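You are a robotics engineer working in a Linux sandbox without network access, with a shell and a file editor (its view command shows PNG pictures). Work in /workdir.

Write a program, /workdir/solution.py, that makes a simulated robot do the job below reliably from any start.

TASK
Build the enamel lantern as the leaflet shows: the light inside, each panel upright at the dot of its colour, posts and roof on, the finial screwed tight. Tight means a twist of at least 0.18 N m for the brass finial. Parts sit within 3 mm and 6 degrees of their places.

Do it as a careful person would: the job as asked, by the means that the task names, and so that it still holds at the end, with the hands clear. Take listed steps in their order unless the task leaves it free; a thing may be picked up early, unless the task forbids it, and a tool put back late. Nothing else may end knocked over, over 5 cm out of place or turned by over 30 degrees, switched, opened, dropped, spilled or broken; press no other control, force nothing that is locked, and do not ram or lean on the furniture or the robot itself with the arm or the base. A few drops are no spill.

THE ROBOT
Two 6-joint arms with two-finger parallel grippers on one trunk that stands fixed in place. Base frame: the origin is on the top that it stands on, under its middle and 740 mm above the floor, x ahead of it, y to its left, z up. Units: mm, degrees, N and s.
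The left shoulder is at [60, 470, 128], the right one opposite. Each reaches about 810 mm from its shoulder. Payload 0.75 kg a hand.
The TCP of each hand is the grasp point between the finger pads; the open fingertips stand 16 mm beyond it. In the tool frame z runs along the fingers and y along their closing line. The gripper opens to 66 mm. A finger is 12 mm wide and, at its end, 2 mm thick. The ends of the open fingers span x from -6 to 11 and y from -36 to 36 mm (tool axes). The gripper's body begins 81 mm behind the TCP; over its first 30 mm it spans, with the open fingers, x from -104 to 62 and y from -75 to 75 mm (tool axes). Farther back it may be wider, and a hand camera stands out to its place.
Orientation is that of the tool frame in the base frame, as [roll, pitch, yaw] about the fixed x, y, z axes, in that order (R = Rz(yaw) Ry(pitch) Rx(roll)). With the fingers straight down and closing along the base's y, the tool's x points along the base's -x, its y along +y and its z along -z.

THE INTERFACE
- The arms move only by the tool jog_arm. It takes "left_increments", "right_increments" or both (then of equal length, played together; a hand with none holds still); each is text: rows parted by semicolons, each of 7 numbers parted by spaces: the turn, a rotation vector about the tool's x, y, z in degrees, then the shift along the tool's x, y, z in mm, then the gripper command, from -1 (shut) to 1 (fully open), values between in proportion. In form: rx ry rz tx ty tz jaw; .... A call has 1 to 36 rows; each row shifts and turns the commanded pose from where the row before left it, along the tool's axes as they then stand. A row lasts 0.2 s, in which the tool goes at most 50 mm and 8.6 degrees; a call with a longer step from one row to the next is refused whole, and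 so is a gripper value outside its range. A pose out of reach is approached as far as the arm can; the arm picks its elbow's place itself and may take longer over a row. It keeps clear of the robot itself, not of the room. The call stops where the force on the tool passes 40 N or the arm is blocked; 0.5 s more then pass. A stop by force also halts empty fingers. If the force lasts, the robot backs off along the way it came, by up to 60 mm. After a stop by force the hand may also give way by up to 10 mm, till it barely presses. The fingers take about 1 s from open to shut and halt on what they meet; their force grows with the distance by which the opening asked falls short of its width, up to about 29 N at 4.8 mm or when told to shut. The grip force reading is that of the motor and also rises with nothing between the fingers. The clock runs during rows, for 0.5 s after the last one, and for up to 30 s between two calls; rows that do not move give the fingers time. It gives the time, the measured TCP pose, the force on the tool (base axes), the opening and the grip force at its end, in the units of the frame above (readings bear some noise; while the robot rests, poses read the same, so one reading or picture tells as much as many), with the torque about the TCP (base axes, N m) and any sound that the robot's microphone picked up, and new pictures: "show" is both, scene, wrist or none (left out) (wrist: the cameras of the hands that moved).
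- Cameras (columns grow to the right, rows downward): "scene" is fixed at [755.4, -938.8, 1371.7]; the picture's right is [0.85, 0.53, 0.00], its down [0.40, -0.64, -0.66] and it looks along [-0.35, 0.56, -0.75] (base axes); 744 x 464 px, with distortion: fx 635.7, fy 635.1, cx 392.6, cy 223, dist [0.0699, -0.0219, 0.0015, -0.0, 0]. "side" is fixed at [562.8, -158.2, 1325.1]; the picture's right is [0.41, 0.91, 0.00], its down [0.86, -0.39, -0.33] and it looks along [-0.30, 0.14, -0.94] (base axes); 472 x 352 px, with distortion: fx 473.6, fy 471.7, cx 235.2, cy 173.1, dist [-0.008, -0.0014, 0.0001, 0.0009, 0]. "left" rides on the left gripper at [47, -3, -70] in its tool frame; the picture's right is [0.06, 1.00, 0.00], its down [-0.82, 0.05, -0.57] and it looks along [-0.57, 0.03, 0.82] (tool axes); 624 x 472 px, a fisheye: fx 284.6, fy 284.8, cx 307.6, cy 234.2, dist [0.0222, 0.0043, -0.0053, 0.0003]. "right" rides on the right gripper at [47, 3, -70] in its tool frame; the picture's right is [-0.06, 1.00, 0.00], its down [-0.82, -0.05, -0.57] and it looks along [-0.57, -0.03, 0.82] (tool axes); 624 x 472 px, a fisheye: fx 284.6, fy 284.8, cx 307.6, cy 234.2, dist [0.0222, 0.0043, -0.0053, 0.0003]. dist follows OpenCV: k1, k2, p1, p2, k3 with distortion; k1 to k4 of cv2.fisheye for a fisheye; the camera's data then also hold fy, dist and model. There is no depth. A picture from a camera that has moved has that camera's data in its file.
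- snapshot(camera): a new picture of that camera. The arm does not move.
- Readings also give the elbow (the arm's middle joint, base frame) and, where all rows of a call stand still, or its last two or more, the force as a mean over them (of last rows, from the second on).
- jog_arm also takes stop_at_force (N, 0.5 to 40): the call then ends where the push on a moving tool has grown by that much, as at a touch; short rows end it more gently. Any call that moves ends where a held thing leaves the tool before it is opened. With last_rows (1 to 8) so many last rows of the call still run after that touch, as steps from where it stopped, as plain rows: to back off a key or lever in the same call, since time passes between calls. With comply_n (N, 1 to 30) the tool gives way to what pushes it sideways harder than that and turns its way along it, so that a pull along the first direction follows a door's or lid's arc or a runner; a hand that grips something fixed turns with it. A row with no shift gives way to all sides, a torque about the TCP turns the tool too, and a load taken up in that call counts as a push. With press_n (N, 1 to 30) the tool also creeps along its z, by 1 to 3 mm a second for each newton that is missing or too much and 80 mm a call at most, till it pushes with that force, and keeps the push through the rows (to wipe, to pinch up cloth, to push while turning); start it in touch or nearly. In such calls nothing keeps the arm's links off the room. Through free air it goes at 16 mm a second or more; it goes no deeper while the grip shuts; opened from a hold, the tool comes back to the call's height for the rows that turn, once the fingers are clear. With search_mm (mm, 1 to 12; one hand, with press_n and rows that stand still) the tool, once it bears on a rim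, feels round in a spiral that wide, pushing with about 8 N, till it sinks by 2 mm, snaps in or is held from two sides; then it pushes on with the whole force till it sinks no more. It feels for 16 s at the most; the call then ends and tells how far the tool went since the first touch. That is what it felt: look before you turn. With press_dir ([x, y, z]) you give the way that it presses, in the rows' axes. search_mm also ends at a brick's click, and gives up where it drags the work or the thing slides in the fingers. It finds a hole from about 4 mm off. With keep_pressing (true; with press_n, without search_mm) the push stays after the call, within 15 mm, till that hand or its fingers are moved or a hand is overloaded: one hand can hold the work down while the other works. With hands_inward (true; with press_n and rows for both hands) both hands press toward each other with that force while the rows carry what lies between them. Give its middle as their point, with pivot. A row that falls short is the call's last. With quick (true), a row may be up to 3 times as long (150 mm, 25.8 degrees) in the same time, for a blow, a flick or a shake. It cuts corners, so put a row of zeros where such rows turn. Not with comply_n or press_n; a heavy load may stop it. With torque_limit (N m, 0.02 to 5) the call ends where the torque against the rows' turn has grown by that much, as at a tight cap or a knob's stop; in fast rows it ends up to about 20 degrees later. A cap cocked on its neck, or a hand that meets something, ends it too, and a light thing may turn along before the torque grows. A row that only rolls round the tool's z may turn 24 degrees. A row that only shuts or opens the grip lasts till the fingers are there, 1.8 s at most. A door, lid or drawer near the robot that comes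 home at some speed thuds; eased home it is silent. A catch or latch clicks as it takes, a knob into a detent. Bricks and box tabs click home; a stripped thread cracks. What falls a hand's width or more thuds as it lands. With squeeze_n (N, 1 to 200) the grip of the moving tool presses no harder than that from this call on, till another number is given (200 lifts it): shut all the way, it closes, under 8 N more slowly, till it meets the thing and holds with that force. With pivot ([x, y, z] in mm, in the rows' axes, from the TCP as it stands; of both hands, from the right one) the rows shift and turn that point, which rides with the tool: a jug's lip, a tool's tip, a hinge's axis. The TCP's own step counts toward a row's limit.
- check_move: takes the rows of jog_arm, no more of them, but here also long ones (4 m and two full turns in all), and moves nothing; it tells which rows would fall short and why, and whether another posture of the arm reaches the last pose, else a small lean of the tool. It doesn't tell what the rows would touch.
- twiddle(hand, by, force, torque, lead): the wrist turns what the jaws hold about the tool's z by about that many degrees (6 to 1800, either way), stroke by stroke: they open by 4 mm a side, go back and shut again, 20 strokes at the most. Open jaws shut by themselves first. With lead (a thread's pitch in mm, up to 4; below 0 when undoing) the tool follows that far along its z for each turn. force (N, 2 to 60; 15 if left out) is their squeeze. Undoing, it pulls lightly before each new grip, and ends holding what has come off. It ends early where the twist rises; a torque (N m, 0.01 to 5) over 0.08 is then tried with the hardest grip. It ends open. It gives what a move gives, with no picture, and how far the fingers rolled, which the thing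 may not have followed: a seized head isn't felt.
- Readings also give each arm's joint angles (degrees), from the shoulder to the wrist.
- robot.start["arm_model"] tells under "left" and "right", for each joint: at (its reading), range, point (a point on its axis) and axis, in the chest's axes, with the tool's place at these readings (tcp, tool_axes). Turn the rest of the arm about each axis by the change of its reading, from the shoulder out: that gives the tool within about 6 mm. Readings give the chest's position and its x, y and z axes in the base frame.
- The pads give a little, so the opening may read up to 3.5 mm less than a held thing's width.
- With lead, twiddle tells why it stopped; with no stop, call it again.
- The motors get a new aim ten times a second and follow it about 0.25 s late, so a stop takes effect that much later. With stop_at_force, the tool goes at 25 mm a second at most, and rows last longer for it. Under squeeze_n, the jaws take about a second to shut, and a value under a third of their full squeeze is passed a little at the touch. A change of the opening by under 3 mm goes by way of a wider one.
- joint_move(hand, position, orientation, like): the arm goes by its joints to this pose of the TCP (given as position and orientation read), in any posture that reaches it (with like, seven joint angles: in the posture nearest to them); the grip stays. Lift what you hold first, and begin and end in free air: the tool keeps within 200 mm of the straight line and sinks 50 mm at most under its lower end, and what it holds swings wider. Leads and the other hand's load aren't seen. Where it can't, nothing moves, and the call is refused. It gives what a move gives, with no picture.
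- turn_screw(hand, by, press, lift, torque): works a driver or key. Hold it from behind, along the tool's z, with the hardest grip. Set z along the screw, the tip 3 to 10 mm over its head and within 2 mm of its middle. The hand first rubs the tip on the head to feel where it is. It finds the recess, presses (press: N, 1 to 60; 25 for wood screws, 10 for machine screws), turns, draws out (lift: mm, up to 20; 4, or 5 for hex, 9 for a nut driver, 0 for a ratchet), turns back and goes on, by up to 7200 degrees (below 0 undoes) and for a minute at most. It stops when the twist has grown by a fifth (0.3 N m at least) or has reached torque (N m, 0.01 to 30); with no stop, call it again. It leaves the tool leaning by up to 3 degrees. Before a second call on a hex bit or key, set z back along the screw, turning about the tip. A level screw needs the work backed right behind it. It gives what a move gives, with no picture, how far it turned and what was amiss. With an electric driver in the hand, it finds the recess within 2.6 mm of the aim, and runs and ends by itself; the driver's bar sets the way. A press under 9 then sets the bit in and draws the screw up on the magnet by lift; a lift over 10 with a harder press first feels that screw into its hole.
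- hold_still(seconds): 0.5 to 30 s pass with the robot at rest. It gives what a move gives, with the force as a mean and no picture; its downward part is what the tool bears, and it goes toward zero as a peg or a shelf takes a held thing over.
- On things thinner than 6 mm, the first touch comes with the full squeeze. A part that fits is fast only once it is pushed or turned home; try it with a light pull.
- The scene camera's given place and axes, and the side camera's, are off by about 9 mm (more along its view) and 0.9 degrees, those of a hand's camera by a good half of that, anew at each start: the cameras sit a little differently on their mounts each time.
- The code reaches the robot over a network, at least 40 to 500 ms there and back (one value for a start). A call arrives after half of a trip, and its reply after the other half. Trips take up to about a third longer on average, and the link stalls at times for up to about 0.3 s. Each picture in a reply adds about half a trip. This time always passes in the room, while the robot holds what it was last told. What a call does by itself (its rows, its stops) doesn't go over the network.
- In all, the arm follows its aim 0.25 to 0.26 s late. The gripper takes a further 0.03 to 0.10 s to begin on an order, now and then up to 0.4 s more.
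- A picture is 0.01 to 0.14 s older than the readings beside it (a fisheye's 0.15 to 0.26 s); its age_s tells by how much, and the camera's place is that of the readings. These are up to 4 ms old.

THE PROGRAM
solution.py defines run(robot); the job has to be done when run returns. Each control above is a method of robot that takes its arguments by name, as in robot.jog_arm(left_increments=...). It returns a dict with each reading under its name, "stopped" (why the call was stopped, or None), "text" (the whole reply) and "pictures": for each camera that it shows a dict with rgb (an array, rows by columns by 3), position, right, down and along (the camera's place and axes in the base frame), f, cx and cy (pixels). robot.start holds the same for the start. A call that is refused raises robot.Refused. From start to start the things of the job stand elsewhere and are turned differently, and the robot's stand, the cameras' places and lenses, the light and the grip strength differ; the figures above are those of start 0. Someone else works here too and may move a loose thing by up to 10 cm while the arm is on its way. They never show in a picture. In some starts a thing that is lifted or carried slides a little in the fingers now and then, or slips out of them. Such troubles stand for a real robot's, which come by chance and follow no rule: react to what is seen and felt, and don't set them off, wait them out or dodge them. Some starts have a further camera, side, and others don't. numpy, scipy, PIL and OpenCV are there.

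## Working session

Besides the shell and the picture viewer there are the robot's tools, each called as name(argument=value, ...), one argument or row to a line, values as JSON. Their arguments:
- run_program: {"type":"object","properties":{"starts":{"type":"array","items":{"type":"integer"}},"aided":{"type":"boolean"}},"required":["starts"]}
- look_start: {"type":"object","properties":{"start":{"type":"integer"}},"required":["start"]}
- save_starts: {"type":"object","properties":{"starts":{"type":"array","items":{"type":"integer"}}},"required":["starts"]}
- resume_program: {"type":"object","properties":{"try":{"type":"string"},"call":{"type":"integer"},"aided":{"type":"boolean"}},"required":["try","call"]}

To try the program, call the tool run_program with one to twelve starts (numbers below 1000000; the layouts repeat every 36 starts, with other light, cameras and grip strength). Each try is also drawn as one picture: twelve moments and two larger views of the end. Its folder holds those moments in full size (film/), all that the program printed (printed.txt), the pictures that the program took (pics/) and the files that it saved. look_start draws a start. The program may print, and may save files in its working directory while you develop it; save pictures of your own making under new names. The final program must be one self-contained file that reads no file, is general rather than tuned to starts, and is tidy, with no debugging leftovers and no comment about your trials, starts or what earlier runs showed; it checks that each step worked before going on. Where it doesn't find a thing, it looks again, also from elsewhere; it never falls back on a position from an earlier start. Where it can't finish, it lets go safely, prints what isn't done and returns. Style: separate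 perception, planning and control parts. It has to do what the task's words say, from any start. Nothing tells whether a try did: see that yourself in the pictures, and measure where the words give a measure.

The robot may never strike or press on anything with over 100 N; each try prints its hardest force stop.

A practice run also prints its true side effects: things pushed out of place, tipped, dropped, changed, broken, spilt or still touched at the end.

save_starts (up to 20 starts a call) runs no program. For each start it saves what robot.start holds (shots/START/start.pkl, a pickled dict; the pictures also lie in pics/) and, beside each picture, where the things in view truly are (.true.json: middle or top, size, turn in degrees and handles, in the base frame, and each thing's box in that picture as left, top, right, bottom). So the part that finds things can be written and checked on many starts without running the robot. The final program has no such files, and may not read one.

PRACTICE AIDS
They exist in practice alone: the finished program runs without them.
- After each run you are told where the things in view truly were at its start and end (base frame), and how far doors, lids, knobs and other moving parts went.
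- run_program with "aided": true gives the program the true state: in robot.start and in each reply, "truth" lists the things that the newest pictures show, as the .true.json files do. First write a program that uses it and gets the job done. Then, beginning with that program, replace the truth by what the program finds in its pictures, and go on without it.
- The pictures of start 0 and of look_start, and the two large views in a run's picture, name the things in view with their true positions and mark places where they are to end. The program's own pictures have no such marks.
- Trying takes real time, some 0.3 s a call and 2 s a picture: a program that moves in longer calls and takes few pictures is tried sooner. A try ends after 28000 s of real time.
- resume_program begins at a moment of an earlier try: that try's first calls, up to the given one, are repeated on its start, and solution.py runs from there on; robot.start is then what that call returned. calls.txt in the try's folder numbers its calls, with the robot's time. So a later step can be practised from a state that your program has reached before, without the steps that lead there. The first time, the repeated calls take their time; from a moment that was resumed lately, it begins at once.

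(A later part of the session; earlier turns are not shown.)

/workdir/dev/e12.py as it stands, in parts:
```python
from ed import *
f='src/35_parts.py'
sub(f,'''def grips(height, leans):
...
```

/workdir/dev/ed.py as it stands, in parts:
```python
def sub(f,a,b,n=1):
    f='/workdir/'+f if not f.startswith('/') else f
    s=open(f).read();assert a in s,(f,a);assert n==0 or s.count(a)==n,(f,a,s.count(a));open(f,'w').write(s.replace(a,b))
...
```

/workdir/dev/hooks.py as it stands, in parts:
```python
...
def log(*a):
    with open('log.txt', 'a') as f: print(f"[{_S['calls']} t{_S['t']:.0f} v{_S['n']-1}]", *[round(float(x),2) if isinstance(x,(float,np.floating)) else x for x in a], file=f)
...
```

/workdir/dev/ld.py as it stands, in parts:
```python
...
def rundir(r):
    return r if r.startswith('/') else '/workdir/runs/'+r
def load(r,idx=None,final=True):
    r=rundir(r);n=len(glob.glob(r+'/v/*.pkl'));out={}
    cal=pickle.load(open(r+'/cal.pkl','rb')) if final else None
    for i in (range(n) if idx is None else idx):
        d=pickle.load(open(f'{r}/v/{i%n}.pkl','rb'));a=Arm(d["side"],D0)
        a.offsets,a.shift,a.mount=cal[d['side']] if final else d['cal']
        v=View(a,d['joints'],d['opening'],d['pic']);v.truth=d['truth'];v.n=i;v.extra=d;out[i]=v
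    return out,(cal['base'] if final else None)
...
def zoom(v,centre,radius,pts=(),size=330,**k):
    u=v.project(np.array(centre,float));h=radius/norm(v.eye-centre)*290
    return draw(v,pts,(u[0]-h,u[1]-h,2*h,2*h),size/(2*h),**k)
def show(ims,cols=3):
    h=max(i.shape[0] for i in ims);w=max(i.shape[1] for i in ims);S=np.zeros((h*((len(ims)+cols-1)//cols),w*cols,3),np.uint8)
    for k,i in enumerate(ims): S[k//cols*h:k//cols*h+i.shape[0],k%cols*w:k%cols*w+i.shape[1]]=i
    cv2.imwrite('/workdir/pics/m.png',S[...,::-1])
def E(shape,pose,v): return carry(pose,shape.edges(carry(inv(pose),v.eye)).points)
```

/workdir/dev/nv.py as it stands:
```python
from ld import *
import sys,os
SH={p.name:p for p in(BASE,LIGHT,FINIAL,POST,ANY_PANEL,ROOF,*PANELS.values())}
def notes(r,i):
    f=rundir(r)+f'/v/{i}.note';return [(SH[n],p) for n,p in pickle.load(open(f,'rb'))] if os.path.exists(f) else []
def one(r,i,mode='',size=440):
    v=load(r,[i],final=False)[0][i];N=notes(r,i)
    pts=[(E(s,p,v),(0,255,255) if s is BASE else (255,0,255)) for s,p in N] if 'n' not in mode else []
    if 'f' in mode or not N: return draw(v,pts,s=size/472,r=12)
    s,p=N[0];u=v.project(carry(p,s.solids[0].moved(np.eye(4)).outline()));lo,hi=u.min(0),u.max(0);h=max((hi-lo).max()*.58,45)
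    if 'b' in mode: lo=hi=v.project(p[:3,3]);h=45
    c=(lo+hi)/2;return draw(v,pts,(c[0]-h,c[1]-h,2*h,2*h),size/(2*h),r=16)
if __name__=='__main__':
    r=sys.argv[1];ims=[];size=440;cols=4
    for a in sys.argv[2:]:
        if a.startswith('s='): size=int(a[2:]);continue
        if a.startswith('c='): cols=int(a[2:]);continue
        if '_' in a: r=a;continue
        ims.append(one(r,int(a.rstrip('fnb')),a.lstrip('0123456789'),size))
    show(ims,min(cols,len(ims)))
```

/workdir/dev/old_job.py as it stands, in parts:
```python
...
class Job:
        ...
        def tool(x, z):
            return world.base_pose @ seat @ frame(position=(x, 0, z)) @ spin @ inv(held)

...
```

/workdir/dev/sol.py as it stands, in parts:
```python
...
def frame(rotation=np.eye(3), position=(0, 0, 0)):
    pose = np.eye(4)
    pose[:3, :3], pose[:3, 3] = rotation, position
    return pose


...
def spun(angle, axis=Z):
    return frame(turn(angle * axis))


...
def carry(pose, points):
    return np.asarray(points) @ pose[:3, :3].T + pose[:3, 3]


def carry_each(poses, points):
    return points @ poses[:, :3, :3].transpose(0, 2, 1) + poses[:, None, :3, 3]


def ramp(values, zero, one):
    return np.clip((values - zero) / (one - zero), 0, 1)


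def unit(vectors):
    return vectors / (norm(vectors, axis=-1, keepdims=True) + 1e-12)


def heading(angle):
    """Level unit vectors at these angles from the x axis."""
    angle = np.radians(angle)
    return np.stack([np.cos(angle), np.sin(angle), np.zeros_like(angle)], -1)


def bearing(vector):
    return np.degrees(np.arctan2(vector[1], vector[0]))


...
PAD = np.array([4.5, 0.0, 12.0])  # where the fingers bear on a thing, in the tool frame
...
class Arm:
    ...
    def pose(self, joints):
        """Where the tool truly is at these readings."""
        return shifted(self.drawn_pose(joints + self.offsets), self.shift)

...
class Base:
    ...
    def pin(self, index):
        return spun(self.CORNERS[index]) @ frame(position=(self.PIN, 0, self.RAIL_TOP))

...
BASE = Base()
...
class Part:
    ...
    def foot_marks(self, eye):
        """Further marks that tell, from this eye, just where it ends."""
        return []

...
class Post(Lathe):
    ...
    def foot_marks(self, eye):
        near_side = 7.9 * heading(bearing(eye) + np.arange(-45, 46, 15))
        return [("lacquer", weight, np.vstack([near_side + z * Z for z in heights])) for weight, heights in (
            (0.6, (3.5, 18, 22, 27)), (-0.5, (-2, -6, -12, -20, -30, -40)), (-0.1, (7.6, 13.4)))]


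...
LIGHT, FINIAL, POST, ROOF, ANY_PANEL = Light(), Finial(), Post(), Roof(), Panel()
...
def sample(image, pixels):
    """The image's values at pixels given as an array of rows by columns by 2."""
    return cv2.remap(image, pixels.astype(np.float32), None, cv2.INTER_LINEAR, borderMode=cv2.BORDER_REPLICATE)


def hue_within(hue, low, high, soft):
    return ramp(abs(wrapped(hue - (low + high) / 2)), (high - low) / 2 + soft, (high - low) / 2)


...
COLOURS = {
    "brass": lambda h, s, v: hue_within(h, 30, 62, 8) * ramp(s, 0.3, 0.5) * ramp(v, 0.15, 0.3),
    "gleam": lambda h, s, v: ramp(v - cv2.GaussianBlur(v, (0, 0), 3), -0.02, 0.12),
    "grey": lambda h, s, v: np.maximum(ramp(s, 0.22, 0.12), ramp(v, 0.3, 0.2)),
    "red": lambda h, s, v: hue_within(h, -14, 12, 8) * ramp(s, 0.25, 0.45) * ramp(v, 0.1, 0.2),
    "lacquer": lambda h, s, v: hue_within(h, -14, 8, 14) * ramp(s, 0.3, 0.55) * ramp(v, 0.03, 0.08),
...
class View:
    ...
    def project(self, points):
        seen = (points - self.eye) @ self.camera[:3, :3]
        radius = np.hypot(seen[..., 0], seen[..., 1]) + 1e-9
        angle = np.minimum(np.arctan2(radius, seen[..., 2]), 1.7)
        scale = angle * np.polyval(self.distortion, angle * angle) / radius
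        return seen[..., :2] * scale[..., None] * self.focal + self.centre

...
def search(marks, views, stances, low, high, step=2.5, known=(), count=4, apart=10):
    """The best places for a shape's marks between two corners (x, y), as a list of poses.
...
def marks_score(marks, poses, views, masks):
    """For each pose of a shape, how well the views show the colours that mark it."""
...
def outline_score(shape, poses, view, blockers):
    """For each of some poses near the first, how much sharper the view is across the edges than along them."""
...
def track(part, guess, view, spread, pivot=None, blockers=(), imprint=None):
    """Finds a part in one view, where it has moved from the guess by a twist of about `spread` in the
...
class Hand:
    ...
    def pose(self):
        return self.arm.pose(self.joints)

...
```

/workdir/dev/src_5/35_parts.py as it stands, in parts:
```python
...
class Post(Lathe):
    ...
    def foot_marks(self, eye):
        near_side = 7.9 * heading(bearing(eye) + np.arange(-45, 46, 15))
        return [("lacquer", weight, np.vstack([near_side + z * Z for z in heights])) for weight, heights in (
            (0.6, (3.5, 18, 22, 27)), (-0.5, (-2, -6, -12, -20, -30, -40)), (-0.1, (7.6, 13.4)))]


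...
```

```bash
cd /workdir/dev; cat > t104.py <<'E'
from nv import *
def z(r,i):
    v=load(r,[i],final=False)[0][i];N=notes(r,i);b=N[0][1]
    pins=[carry(b@BASE.pin(k),np.zeros(3)) for k in range(6)];p=min(pins,key=lambda p:norm(p-v.tool[:3,3]+80*Z))
    ring=np.vstack([p+8.04*heading(np.arange(0,360,20)),p+24*Z+2.15*heading(np.arange(0,360,45))])
    return zoom(v,p+18*Z,28,[(ring,(0,255,255))],size=300,r=16)
ims=[z('043_start167',i) for i in (116,118,127,129,131,137,140,144)]+[z('044_start167',i) for i in (4,5,6,7)]
show(ims,4)
E
python3 t104.py
```

```text
(no output)
```

View /workdir/pics/m.png

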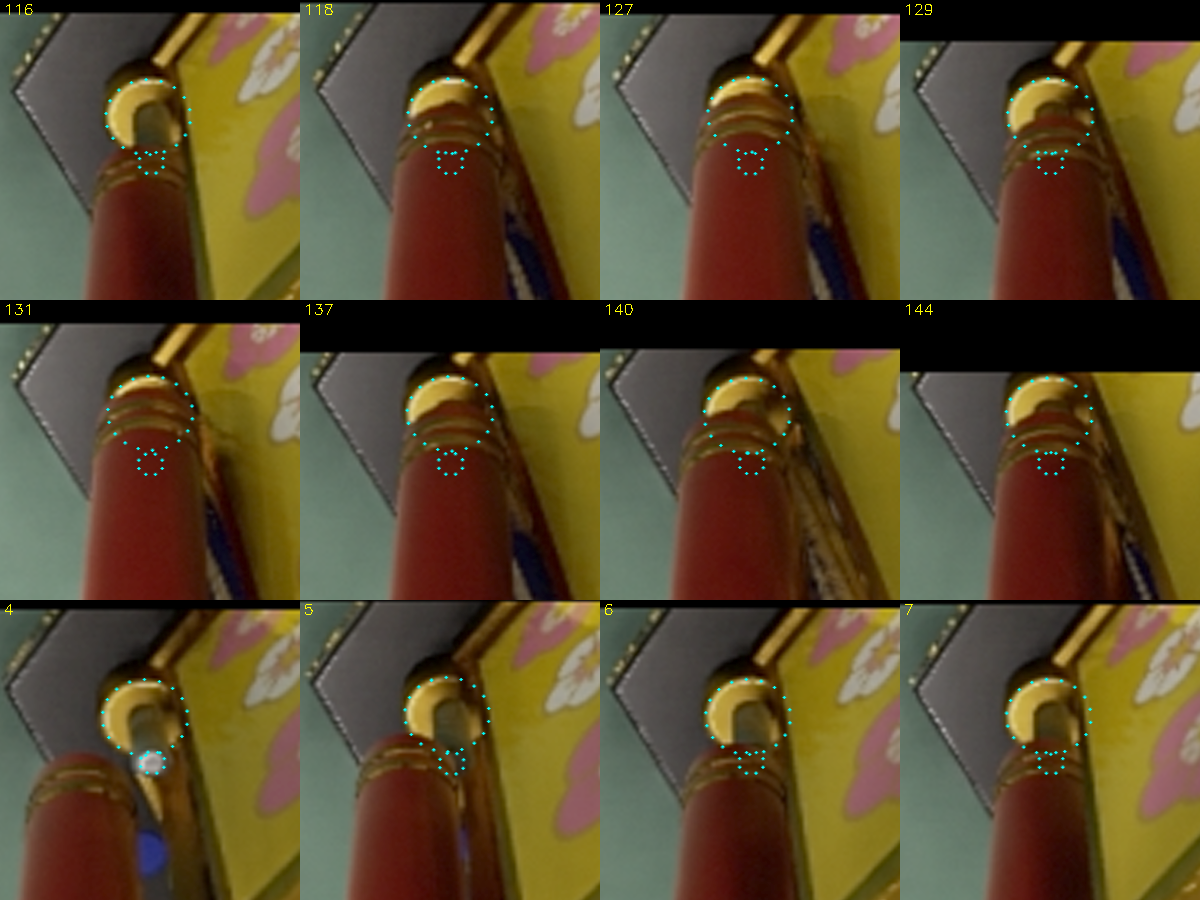

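```bash
cd /workdir/dev; cat > t105.py <<'E'
from nv import *
import re
def held_of(r,i):
    # rebuild from log: position only -> use tracker from nominal
    for l in open(rundir(r)+'/log.txt'):
        m=re.match(r'\[\d+ t\d+ v%d\]\s+held \S+ \S+ \S+ \[(.*?)\]'%i,l)
        if m: return np.array(m[1].split(),float)
def guess(p):
    z=unit((PAD-p)*[1,1,1]); y=unit(Y-z[1]*z); return frame(np.c_[np.cross(y,z),y,z],p)
ims=[]
for r,i in [('043_start167',i) for i in (116,117,118,127,131,144)]:
    v=load(r,[i],final=False)[0][i];P=v.tool@guess(held_of(r,i));pads=v.tool@frame(position=PAD)
    inner=inv(pads)@P
    angs=np.arange(-8,8.1,1);poses=np.array([pads@spun(a,Y)@inner for a in angs])
    foot=POST.foot_marks(carry(inv(P),v.eye))
    print(i,'foot',marks_score(foot,poses,[v],[v.field]).round(2));print('   out',(1.5*outline_score(POST,np.r_[P[None],poses],v,[])[1:]).round(2));print('   col',marks_score(POST.marks,poses,[v],[v.field]).round(2))
    ims.append(zoom(v,carry(P,8*Z),28,[(E(POST,P,v),(255,0,255)),(carry(P,foot[0][2]),(0,255,0)),(carry(P,foot[1][2]),(0,0,255))],size=400,r=20))
show(ims,3)
E
python3 t105.py
```

```text
116 foot [ 0.27  0.3   0.35  0.41  0.39  0.32  0.3   0.29  0.26  0.17  0.1   0.07  0.03  0.01  0.01  0.01 -0.  ]
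   out [0.24 0.26 0.28 0.3  0.35 0.32 0.33 0.33 0.36 0.23 0.21 0.2  0.23 0.21 0.16 0.18 0.18]
   col [0.56 0.55 0.55 0.54 0.54 0.55 0.55 0.55 0.55 0.53 0.55 0.56 0.52 0.52 0.53 0.52 0.49]
117 foot [0.03 0.09 0.15 0.2  0.24 0.31 0.36 0.41 0.39 0.32 0.33 0.33 0.35 0.25 0.17 0.1  0.07]
   out [0.26 0.27 0.27 0.28 0.28 0.29 0.3  0.3  0.35 0.3  0.32 0.31 0.42 0.28 0.22 0.19 0.2 ]
   col [0.65 0.66 0.66 0.65 0.64 0.63 0.62 0.61 0.6  0.61 0.61 0.61 0.61 0.61 0.59 0.61 0.59]
118 foot [0.03 0.08 0.14 0.19 0.24 0.3  0.35 0.41 0.4  0.33 0.34 0.34 0.35 0.25 0.18 0.11 0.08]
   out [0.27 0.28 0.28 0.28 0.27 0.28 0.27 0.28 0.32 0.26 0.3  0.3  0.37 0.22 0.21 0.28 0.3 ]
   col [0.64 0.65 0.67 0.67 0.67 0.66 0.66 0.65 0.64 0.65 0.66 0.65 0.66 0.66 0.65 0.65 0.62]
127 foot [0.03 0.09 0.16 0.2  0.26 0.31 0.36 0.42 0.39 0.31 0.32 0.32 0.34 0.29 0.21 0.15 0.1 ]
   out [0.3  0.3  0.3  0.3  0.3  0.3  0.31 0.31 0.35 0.3  0.33 0.33 0.37 0.34 0.25 0.34 0.32]
   col [0.67 0.67 0.66 0.66 0.66 0.66 0.66 0.67 0.67 0.68 0.71 0.7  0.69 0.69 0.69 0.69 0.68]
131 foot [0.04 0.1  0.17 0.21 0.25 0.31 0.36 0.42 0.41 0.31 0.32 0.32 0.35 0.34 0.23 0.19 0.11]
   out [0.31 0.31 0.32 0.31 0.31 0.3  0.29 0.3  0.33 0.27 0.29 0.33 0.28 0.39 0.29 0.31 0.28]
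   col [0.67 0.67 0.67 0.67 0.68 0.67 0.68 0.69 0.69 0.7  0.73 0.74 0.74 0.73 0.73 0.73 0.75]
144 foot [0.07 0.12 0.17 0.21 0.25 0.3  0.38 0.43 0.45 0.34 0.35 0.37 0.38 0.43 0.34 0.24 0.2 ]
   out [0.27 0.27 0.26 0.26 0.26 0.25 0.25 0.25 0.29 0.24 0.24 0.31 0.23 0.36 0.18 0.14 0.23]
   col [0.61 0.61 0.61 0.62 0.62 0.62 0.63 0.63 0.63 0.63 0.64 0.67 0.68 0.7  0.71 0.71 0.71]
```

View /workdir/pics/m.png

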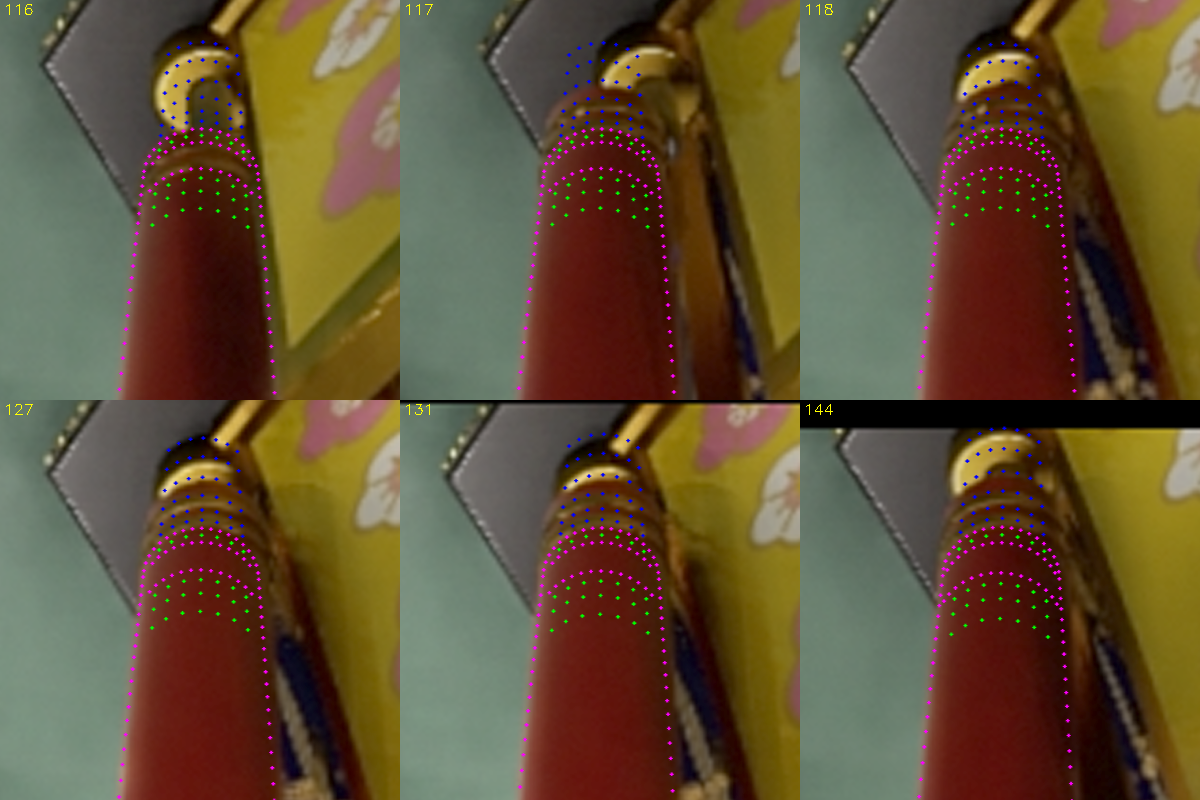

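```bash
cd /workdir/dev; cat > t106.py <<'E'
# dataset of held-post views: (run, view, foot position, try index, whether that try went in)
from nv import *
import re
out=[]
for r in sorted(glob.glob('/workdir/runs/0[34]*')):
    if not os.path.exists(r+'/log.txt') or not os.path.exists(r+'/v'): continue
    if int(r.split('/')[-1][:3])<31: continue
    cur=[];post=False;n=0
    for l in open(r+'/log.txt'):
        m=re.match(r'\[\d+ t\d+ v(\d+)\]\s+(\S+) ?(.*)',l)
        if not m: continue
        i,k,rest=int(m[1]),m[2],m[3]
        if k=='pick': post=rest.startswith('post');cur=[];n=0
        if not post: continue
        if k=='held':
            p=np.array(re.search(r'\[(.*?)\]',rest)[1].split(),float);cur.append((i,p))
        if k=='tried':
            z=float(re.search(r'\[(.*?)\]',rest)[1].split()[2]);ok=z<19.5
            out+=[(r,i,p,n,ok,j) for j,(i,p) in enumerate(cur)];cur=[];n+=1
            if ok: post=False
        if k=='MISHAP': post=False
pickle.dump(out,open('posts.pkl','wb'))
print(len(out),sum(o[4] and o[3]==0 for o in out),sum(o[4] and o[3]>0 for o in out),sum(not o[4] for o in out))
from collections import Counter
print(Counter((o[3],o[4]) for o in out if o[5]==0))
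print([(o[0][-12:],o[1],o[3]) for o in out if o[5]==0 and o[3]==2])
E
python3 t106.py; ls /workdir/runs | cut -c1-3 | uniq -c | tail -16; df -h /workdir | tail -1
```

```text
1779 1461 69 249
Counter({(0, True): 302, (0, False): 24, (1, True): 16, (1, False): 8, (2, False): 8, (3, True): 5, (3, False): 3, (4, False): 3, (5, False): 3, (6, False): 2, (7, False): 2, (8, True): 2, (6, True): 1})
[('/031_start93', 149, 2), ('036_start121', 144, 2), ('036_start123', 150, 2), ('036_start125', 154, 2), ('037_start133', 152, 2), ('043_start161', 116, 2), ('043_start166', 100, 2), ('043_start167', 119, 2)]
      6 029
      1 030
     12 031
      1 032
      1 033
      1 034
      1 035
     12 036
     12 037
     12 038
      1 039
      1 040
      1 041
      1 042
     12 043
      1 044
/dev/vda        252G   20G   62G  24% /
```

```bash
cd /workdir/dev; cat > t107.py <<'E'
from nv import *
from multiprocessing import Pool
cv2.setNumThreads(1)
def guess(p):
    z=unit(PAD-p); y=unit(Y-z[1]*z); return frame(np.c_[np.cross(y,z),y,z],p)
ZS=np.arange(-40,46,1.0);ANG=np.arange(-8,8.01,0.5)
def feat(o):
    r,i,p,n,ok,j=o
    v=load(r,[i],final=False)[0][i];P=v.tool@guess(p);pads=v.tool@frame(position=PAD);inner=inv(pads)@P
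    poses=np.array([pads@spun(a,Y)@inner for a in ANG]);eye=carry(inv(P),v.eye)
    near=7.9*heading(bearing(eye)+np.arange(-45,46,15));pts=np.vstack([near+z*Z for z in ZS])
    px=v.project(carry_each(poses,pts));sm=cv2.GaussianBlur(v.rgb,(0,0),0.7)
    rgb=sample(sm,px).reshape(len(ANG),len(ZS),7,3);f=sample(v.field,px).reshape(len(ANG),len(ZS),7)
    return rgb.astype(np.float16),f.astype(np.float16),1.5*outline_score(POST,np.r_[P[None],poses],v,[])[1:]
if __name__=='__main__':
    D=pickle.load(open('posts.pkl','rb'))
    with Pool(2) as P: F=P.map(feat,D,20)
    pickle.dump(F,open('postf.pkl','wb'))
    good=[k for k,o in enumerate(D) if o[4] and o[5]>0]
    sel=good[::len(good)//90][:90]
    im=np.hstack([np.pad(F[k][0][16].astype(np.float32),((0,0),(0,1),(0,0))) for k in sel])
    im=cv2.resize((255*(im/255)**.7).astype(np.uint8),None,fx=2,fy=7,interpolation=cv2.INTER_NEAREST)
    for z in (0,6,15): im[int((z+40.5)*7),::4]=(0,255,255)
    cv2.imwrite('/workdir/pics/m.png',im[...,::-1])
E
time python3 t107.py
```

```text
real	0m15.782s
user	0m15.508s
sys	0m5.855s
```

View /workdir/pics/m.png

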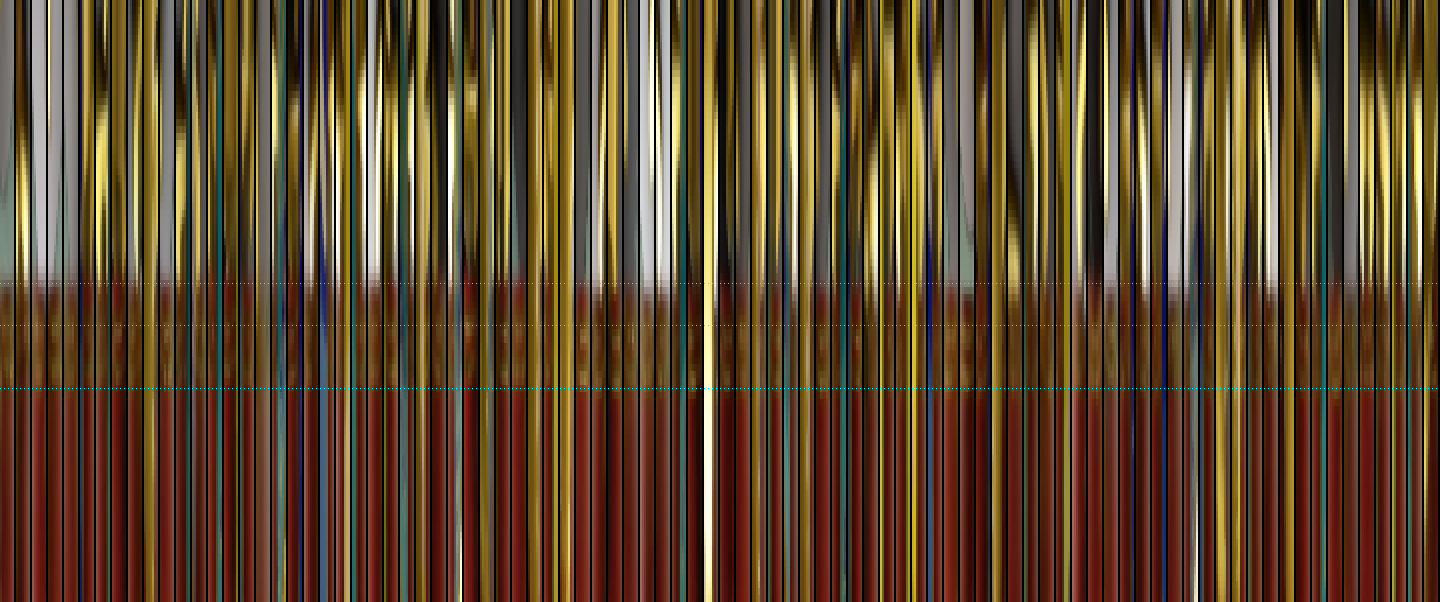

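```bash
cd /workdir/dev; cat > t108.py <<'E'
from nv import *
from scipy.optimize import minimize
D=pickle.load(open('posts.pkl','rb'));F=pickle.load(open('postf.pkl','rb'))
ZS=np.arange(-40,46,1.0);ANG=np.arange(-8,8.01,0.5)
rgb=np.array([f[0] for f in F],np.float32)/255;fld=np.array([f[1] for f in F],np.float32);out=np.array([f[2] for f in F])
hsv=cv2.cvtColor(rgb.reshape(-1,7,3),cv2.COLOR_RGB2HSV).reshape(rgb.shape);h,s,v=np.moveaxis(hsv,-1,0)
CH={'lacquer':COLOURS['lacquer'](h,s,v),'band':hue_within(h,22,45,12)*ramp(s,0.3,0.5)*ramp(v,0.6,0.4)*ramp(v,0.03,0.08),
    'brass':COLOURS['brass'](h,s,v),'red':COLOURS['red'](h,s,v)}
C={k:(c*fld).mean(3).astype(np.float32) for k,c in CH.items()}
good=np.array([o[4] for o in D])
def rows(name,zs): return np.mean([np.array([1-z%1,z%1])@np.moveaxis(C[name][:,:,int(z//1+40):int(z//1+42)],2,1) for z in zs],0)
def report(name,S):
    for lab,T in (('marks',S),('+out',S+out)):
        T=T-0.05*np.log1p((ANG)**2)*0
        a=ANG[T.argmax(1)];mar=T[:,abs(ANG)<1.1].max(1)-T[:,abs(ANG)>2.1].max(1)
        b=[k for k,o in enumerate(D) if '043_start167' in o[0] and 117<=o[1]<=144]
        print(f'{name:10s}{lab:6s} off>1.5: {(abs(a[good])>1.6).mean():.3f} >2.5: {(abs(a[good])>2.6).mean():.3f} margin pct',np.percentile(mar[good],[1,5,25,50]).round(2),' 167:',a[b][::3])
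old=0.6*rows('lacquer',(3.5,18,22,27))-0.5*rows('lacquer',(-2,-6,-12,-20,-30,-40))-0.1*rows('lacquer',(7.6,13.4))
report('old',old)
G=[(-30,-20,-12),(-8,-5,-2),(2,3.5,5),(7.6,10.5,13.4),(17,19,22),(26,32,40)]
for names in (['lacquer'],['lacquer','band'],['lacquer','brass'],['lacquer','band','red','brass']):
    X=np.stack([rows(n,g) for n in names for g in G],-1);Xg=X[good];og=out[good];near=abs(ANG)<0.6
    def loss(w):
        T=(Xg@w[1:]+og)*w[0];T=T-T.max(1,keepdims=True);e=np.exp(T);p=e[:,near].sum(1)/e.sum(1)
        return -np.log(p+0.003).mean()+0.05*(w[1:]**2).sum()
    w=minimize(loss,np.r_[10,np.zeros(X.shape[2])],method='BFGS').x
    print(names,w[0].round(1),w[1:].reshape(len(names),-1).round(2),loss(w));report('fit',X@w[1:])
E
time python3 t108.py
```

```text
old       marks  off>1.5: 0.553 >2.5: 0.550 margin pct [-0.12 -0.1  -0.04 -0.01]  167: [-0.5 -0.5 -0.5 -0.5 -0.5  5.  -0.5 -0.5 -0.5 -0.5]
old       +out   off>1.5: 0.197 >2.5: 0.195 margin pct [-0.11 -0.05  0.01  0.06]  167: [ 4.  -0.5 -0.5  4.5  4.5  5.   5.   4.5  5.   5. ]
['lacquer'] 82.9 [[-0.01 -0.16  0.1  -0.39  0.23  0.02]] 0.15934553358998624
fit       marks  off>1.5: 0.036 >2.5: 0.033 margin pct [-0.14  0.01  0.09  0.12]  167: [4.  4.  4.  4.  4.5 5.  4.5 4.5 4.5 5. ]
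fit       +out   off>1.5: 0.029 >2.5: 0.027 margin pct [-0.17  0.04  0.18  0.26]  167: [4.  4.  4.5 4.5 4.5 5.  4.5 4.5 5.  5. ]
['lacquer', 'band'] 125.5 [[-0.02 -0.18  0.07 -0.12  0.06 -0.11]
 [ 0.02 -0.11  0.01  0.2  -0.08 -0.14]] 0.1116322041976516
fit       marks  off>1.5: 0.058 >2.5: 0.053 margin pct [-0.18 -0.    0.07  0.14]  167: [4.  4.  4.  4.  4.5 5.  4.5 4.5 5.  5. ]
fit       +out   off>1.5: 0.018 >2.5: 0.018 margin pct [-0.21  0.05  0.19  0.29]  167: [4.  4.  4.5 4.5 4.5 5.  5.  4.5 5.  5. ]
['lacquer', 'brass'] 104.3 [[-0.01 -0.06  0.05 -0.29  0.17 -0.07]
 [-0.    0.14 -0.11  0.15 -0.17 -0.04]] 0.12824295657190943
fit       marks  off>1.5: 0.065 >2.5: 0.061 margin pct [-0.17 -0.01  0.06  0.11]  167: [4.  4.  4.5 4.  4.5 5.  4.5 4.5 5.  5. ]
fit       +out   off>1.5: 0.022 >2.5: 0.021 margin pct [-0.2   0.03  0.17  0.25]  167: [4.  4.  4.5 4.5 4.5 5.  5.  4.5 5.  5. ]
['lacquer', 'band', 'red', 'brass'] 206.4 [[-0.   -0.07  0.09 -0.07  0.04 -0.08]
 [ 0.07 -0.12  0.03  0.17 -0.07 -0.06]
 [ 0.   -0.08  0.01 -0.05 -0.05 -0.02]
 [ 0.    0.12 -0.   -0.03 -0.15 -0.02]] 0.09808714703871967
fit       marks  off>1.5: 0.059 >2.5: 0.052 margin pct [-0.15 -0.    0.05  0.11]  167: [4.  4.  4.  3.5 4.5 5.5 4.5 5.  5.  5. ]
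fit       +out   off>1.5: 0.015 >2.5: 0.014 margin pct [-0.19  0.05  0.17  0.26]  167: [4.  4.  4.5 4.5 4.5 5.  5.  4.5 5.  5. ]
real	0m5.899s
user	0m4.507s
sys	0m1.622s
```

```bash
cd /workdir/dev; cat > t109.py <<'E'
from nv import *
from t107 import guess
from multiprocessing import Pool
cv2.setNumThreads(1)
D=pickle.load(open('posts.pkl','rb'))
COLOURS['band']=lambda h,s,v:hue_within(h,22,45,12)*ramp(s,0.3,0.5)*ramp(v,0.6,0.4)*ramp(v,0.03,0.08)
SETS={'old':[('lacquer',0.6,(3.5,18,22,27)),('lacquer',-0.5,(-2,-6,-12,-20,-30,-40)),('lacquer',-0.1,(7.6,13.4))],
 'A':[('lacquer',0.8,(3.5,17,19,22)),('lacquer',-0.5,(-2,-5,-8,-20)),('lacquer',-0.7,(7.6,10.5,13.4))],
 'B':[('lacquer',0.5,(3.5,17,19,22)),('lacquer',-0.5,(-2,-5,-8,-20)),('lacquer',-0.4,(7.6,10.5,13.4)),('band',0.4,(7.6,10.5,13.4)),('band',-0.4,(-4,-8,19,26,34))],
 'C':[('lacquer',1.2,(3.5,17,19,22)),('lacquer',-0.75,(-2,-5,-8,-20)),('lacquer',-1.05,(7.6,10.5,13.4))]}
def use(n):
    def fm(eye):
        near=7.9*heading(bearing(eye)+np.arange(-45,46,15))
        return [(c,w,np.vstack([near+z*Z for z in hs])) for c,w,hs in SETS[n]]
    POST.foot_marks=fm
def one(k):
    r,i,p,n,ok,j=D[k];v=load(r,[i],final=False)[0][i];P=v.tool@guess(p);pads=v.tool@frame(position=PAD);res={}
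    for name in SETS:
        use(name);res[name]=[]
        for a in (-4.5,0,4.5):
            s=track(POST,pads@spun(a,Y)@inv(pads)@P,v,POST.give,pads)
            ray=unit(P[:3,3]-v.eye);d=s.pose[:3,3]-P[:3,3];d=d-(d@ray)*ray
            res[name].append(d@unit(np.cross(v.tool[:3,1],ray)))
    return res
if __name__=='__main__':
    good=[k for k,o in enumerate(D) if o[4]][::5];bad=[k for k,o in enumerate(D) if not o[4] and o[3]>0 and o[5]==1]
    with Pool(2) as Pl: R=Pl.map(one,good+bad,10)
    for name in SETS:
        E_=np.array([r[name] for r in R[:len(good)]])
        print(name,'wrong>3mm',(abs(E_)>3).mean(0).round(3),'median',np.median(E_,0).round(2),'mad',np.median(abs(E_),0).round(2))
    for k,r in zip(bad,R[len(good):]): print(D[k][0][-12:],D[k][1],D[k][3],*[f"{n} {r[n][1]:5.1f}" for n in SETS])
E
time python3 t109.py
```

```text
old wrong>3mm [0.86 0.   0.1 ] median [-5.99  0.07  0.17] mad [5.99 0.13 0.18]
A wrong>3mm [0.1  0.02 0.09] median [0.02 0.08 0.17] mad [0.2  0.12 0.18]
B wrong>3mm [0.06 0.02 0.07] median [0.02 0.08 0.16] mad [0.16 0.13 0.17]
C wrong>3mm [0.06 0.02 0.07] median [0.03 0.07 0.18] mad [0.16 0.12 0.18]
/031_start93 146 1 old   0.8 A   0.8 B   0.8 C   0.8
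/031_start93 150 2 old   0.8 A   0.9 B   0.8 C   0.9
036_start121 142 1 old   0.7 A   0.7 B   0.7 C   0.7
036_start121 145 2 old   0.7 A   0.7 B   0.7 C   0.7
036_start123 146 1 old   3.1 A   3.1 B   3.1 C   3.2
036_start123 151 2 old  -3.1 A   3.6 B   3.6 C   3.6
036_start123 154 3 old   3.6 A   3.6 B   3.6 C   3.6
036_start123 156 4 old   3.9 A   3.9 B   3.9 C   3.9
036_start123 160 5 old   3.9 A   3.9 B   3.9 C   3.9
036_start125 151 1 old   4.3 A   4.3 B   4.3 C   4.3
036_start125 155 2 old   5.2 A   5.2 B   5.2 C   5.2
037_start133 150 1 old  -0.2 A  -0.2 B  -0.2 C  -0.2
037_start133 153 2 old  -0.1 A  -0.1 B  -0.1 C  -0.1
043_start161 114 1 old   0.1 A   5.7 B   5.7 C   5.7
043_start161 117 2 old   0.3 A   5.8 B   5.8 C   5.8
043_start161 120 3 old   0.4 A   5.9 B   5.9 C   5.9
043_start161 126 4 old   0.3 A   0.3 B   0.3 C   0.3
043_start161 128 5 old   0.2 A   5.9 B   5.9 C   5.9
043_start161 133 6 old   0.3 A   5.7 B   5.7 C   5.7
043_start161 139 7 old   0.1 A   5.6 B   5.6 C   5.6
043_start166 95 1 old  -1.3 A  -3.0 B  -2.8 C  -3.8
043_start166 101 2 old  -0.2 A  -0.2 B  -0.4 C  -0.2
043_start167 118 1 old   0.1 A   6.4 B   6.4 C   6.4
043_start167 120 2 old  -0.0 A   6.2 B   6.3 C   6.3
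043_start167 123 3 old   0.1 A   6.7 B   6.7 C   6.7
043_start167 129 4 old   0.1 A   6.8 B   6.8 C   6.8
043_start167 131 5 old   0.1 A   6.9 B   6.9 C   7.0
043_start167 133 6 old   0.1 A   7.3 B   7.3 C   7.3
043_start167 139 7 old   0.0 A   6.8 B   6.8 C   6.8
real	4m13.481s
user	8m9.805s
sys	0m2.926s
```

```bash
cd /workdir/dev; cat > e14.py <<'E'
from ed import *
sub('src/35_parts.py','''            (0.6, (3.5, 18, 22, 27)), (-0.5, (-2, -6, -12, -20, -30, -40)), (-0.1, (7.6, 13.4)))]''',
'''            (1.2, (3.5, 17, 19, 22)), (-0.75, (-2, -5, -8, -20)), (-1.05, (7.6, 10.5, 13.4)))]''')
E
python3 e14.py; cd ..; python3 build.py; cd dev; cat > t110.py <<'E'
from nv import *
from t107 import guess
from multiprocessing import Pool
cv2.setNumThreads(1)
D=pickle.load(open('posts.pkl','rb'))
def one(k):
    r,i,p,n,ok,j=D[k];v=load(r,[i],final=False)[0][i];P=v.tool@guess(p);pads=v.tool@frame(position=PAD);res=[]
    for g in (2,3.5):
        for a in (-8,0,8):
            s=track(POST,pads@spun(a,Y)@inv(pads)@P,v,(0.5,g,0.4,0.7,0.2,3),pads)
            ray=unit(P[:3,3]-v.eye);d=s.pose[:3,3]-P[:3,3];d=d-(d@ray)*ray
            res.append(d@unit(np.cross(v.tool[:3,1],ray)))
    return res
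if __name__=='__main__':
    good=[k for k,o in enumerate(D) if o[4]][2::9]
    with Pool(2) as Pl: R=np.array(Pl.map(one,good,10))
    print((abs(R)>3).mean(0).round(3),np.median(abs(R),0).round(2))
    print([(D[k][0][-12:],D[k][1],r[[1,4]].round(1)) for k,r in zip(good,R) if abs(r[[1,4]]).max()>3])
E
time python3 t110.py
```

```text
2551 lines
[0.07 0.02 0.71 0.06 0.02 0.08] [0.14 0.1  7.53 0.1  0.1  0.16]
[('036_start123', 128, array([-6.8, -8. ])), ('036_start123', 166, array([8.5, 8.6])), ('043_start161', 143, array([5.8, 5.8])), ('043_start167', 142, array([7.3, 7.3]))]
real	1m8.458s
user	1m57.525s
sys	0m1.229s
```

```bash
cd /workdir; for s in 156 158 160 163; do echo == $s; grep -n "MISHAP" runs/043_start$s/log.txt | cut -c1-120; done; grep -B9 -A26 MISHAP runs/043_start156/log.txt | sed -E 's/ t[0-9]+ / /; s/  +/ /g' | cut -c1-140; head -12 runs/043_start160/log.txt | cut -c1-200
```

```text
== 156
77:[63 t276 v48] MISHAP the teal panel does not lie in the hand as it should
== 158
48:[51 t210 v38] MISHAP the right arm stopped in row 8 (right hand): the held thing left the tool; the commanded pose is
359:[260 t992 v158] MISHAP the roof is not where it was
== 160
2:[26 t97 v25] MISHAP the views of the base do not agree
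== 163
109:[88 t359 v54] MISHAP the light does not go in
188:[139 t555 v76] MISHAP the light does not go in
267:[190 t750 v98] MISHAP the light does not go in
298:[223 t873 v110] MISHAP the right arm stopped in row 10 (right hand): the held thing left the tool; the commanded pos
600:[428 t1722 v231] MISHAP the finial is not in the fingers
[58 v45] tried [-0.74 0.59 8.37] [1.5, 1.4, 3.1]
[60 v46] held 45.0 0.2 0.86 [ 39.58 -1.79 110.76] [ 0.05 -0.94 0.2 ]
[60 v46] base 0.8 133.42 189 [-0.17 0.19 0.03 -0.02 0.14 -0.38]
[60 v46] seen [ 0.91 1.02 15.32]
[61 v47] held 45.0 0.15 0.94 [ 40.64 -1.55 110.58] [ 0.13 0.68 -0.19]
[61 v47] base 0.79 114.86 174 [ 0.15 -0.06 -0.25 -0.85 -0.19 1.31]
[61 v47] seen [ 0.05 0.15 13.87]
[62 v47] tried [ 0.66 -0.24 3.85] [3.1, 4.8, 2.6]
[63 v48] held 45.0 0.12 0.0 [ 40.07 -1.15 110.82] [ 0.21 -0.37 -0.02]
[63 v48] MISHAP the teal panel does not lie in the hand as it should
[63 v48] MARK
[66 v50] find lantern [ 0.54 0.16 0.35 1.24 2.5 -0.15]
[66 v50] insert teal panel right [64.38 32.63 61.65 -2.88 69.05 20.57] 20.23
[67 v51] held 45.0 0.64 0.87 [ 31.91 -0.02 117.35] [ 0.82 -5.54 -3.31]
[67 v51] base 0.78 149.63 216 [-0.9 0.22 -0.06 -0.55 -2.24 -0.8 ]
[67 v51] seen [ 5.98 6.92 38.76]
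[68 v52] held 45.0 0.59 0.78 [ 33.67 0.65 120.47] [ 0.35 0.33 -3.46]
[68 v52] base 0.81 157.16 227 [ 0.34 -0.05 -0.03 -0.08 -0.01 -0.08]
[68 v52] seen [ 1.67 1.14 11.32]
[69 v53] held 45.0 0.58 0.8 [ 33.78 0.77 120.73] [ 0.05 0.11 -0.29]
[69 v53] base 0.77 151.58 225 [ 0.01 -0.07 0.06 0.01 0.01 0.02]
[69 v53] seen [-0.6 -0.22 14.6 ]
[70 v53] tried [0.98 0.87 5.62] [7.0, 12.0, 1.5]
[71 v54] held 45.0 0.36 0.89 [ 33.81 0.82 120.9 ] [ 0.04 0.08 -0.17]
[71 v54] base 0.69 81.16 135 [-0.18 -0.15 -0.21 -0.28 -0.39 0.96]
[71 v54] seen [ 1.59 -0.43 0.76]
[71 v54] home [ 1.59 -0.43 0.76] [7.2, 12.0, 3.1] 0.1
[73 v55] base 0.84 166.14 224 [ 0.11 0.24 0.09 0.32 0.29 -0.58]
[73 v55] RELEASED 0.56 0.79 [-0.11 0.1 0.29 0.59 -0.47 -2.02]
[73 v55] MARK
[75 v56] pick yellow panel 0.7 0.87 [-0.25 -1.43 -0.02 3.71 -0.04 -1.05]
[76 v56] at grasp [ 0.11 -0.02 -0.21 -0.97 0.15 -0.73]
[78 v57] held 45.1 0.82 0.91 [ 41.8 0.22 110.21] [ 0.11 0.38 -0.01]
[78 v57] insert yellow panel right [ 63.43 33.6 60.11 17.55 73.77 -45.19] 20.49
[79 v58] held 45.1 0.82 1.04 [ 42.26 0.22 110.24] [ 0.01 0.11 -0.19]
[79 v58] base 0.68 64.43 115 [-0.26 -0.03 -0.29 -0.61 -1.65 2.62]
[26 t97 v25] cal [1.16 0.82 1.17 0.9  3.27 1.97 3.04 1.19 6.29 7.19 5.98 4.19] [  0.     0.    35.19 230.86   9.95  -0.  ]
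[26 t97 v25] MISHAP the views of the base do not agree
[52 t199 v49] cal [1.41 2.25 1.16 0.85 1.21 0.89 2.74 1.14 6.58 7.05 5.   3.53] [ -0.    -0.    35.09 230.78   9.91  -0.  ]
[52 t199 v49] stock ['teal', 'yellow', 'blue', 'teal', 'yellow', 'blue'] 
   yellow panel [ 130.79 -269.76   66.2 ] [ 0.01 -0.    1.  ] 
   yellow panel [  55.78 -270.11   66.03] [ 0.01 -0.    1.  ] 
   teal panel [ 205.54 -179.25   66.41] [-0.   -0.01  1.  ] 
   blue panel [ 205.43 -269.36   66.08] [0. 0. 1.] 
   teal panel [ 130.73 -179.69   66.17] [-0.   -0.01  1.  ] 
   blue panel [  54.32 -180.04   65.91] [0.02 0.   1.  ] 
   post [ 92.58 311.18  65.39] [ 0. -0.  1.] 
   post [ 33.45 311.    62.46] [-0.02  0.    1.  ] 
```

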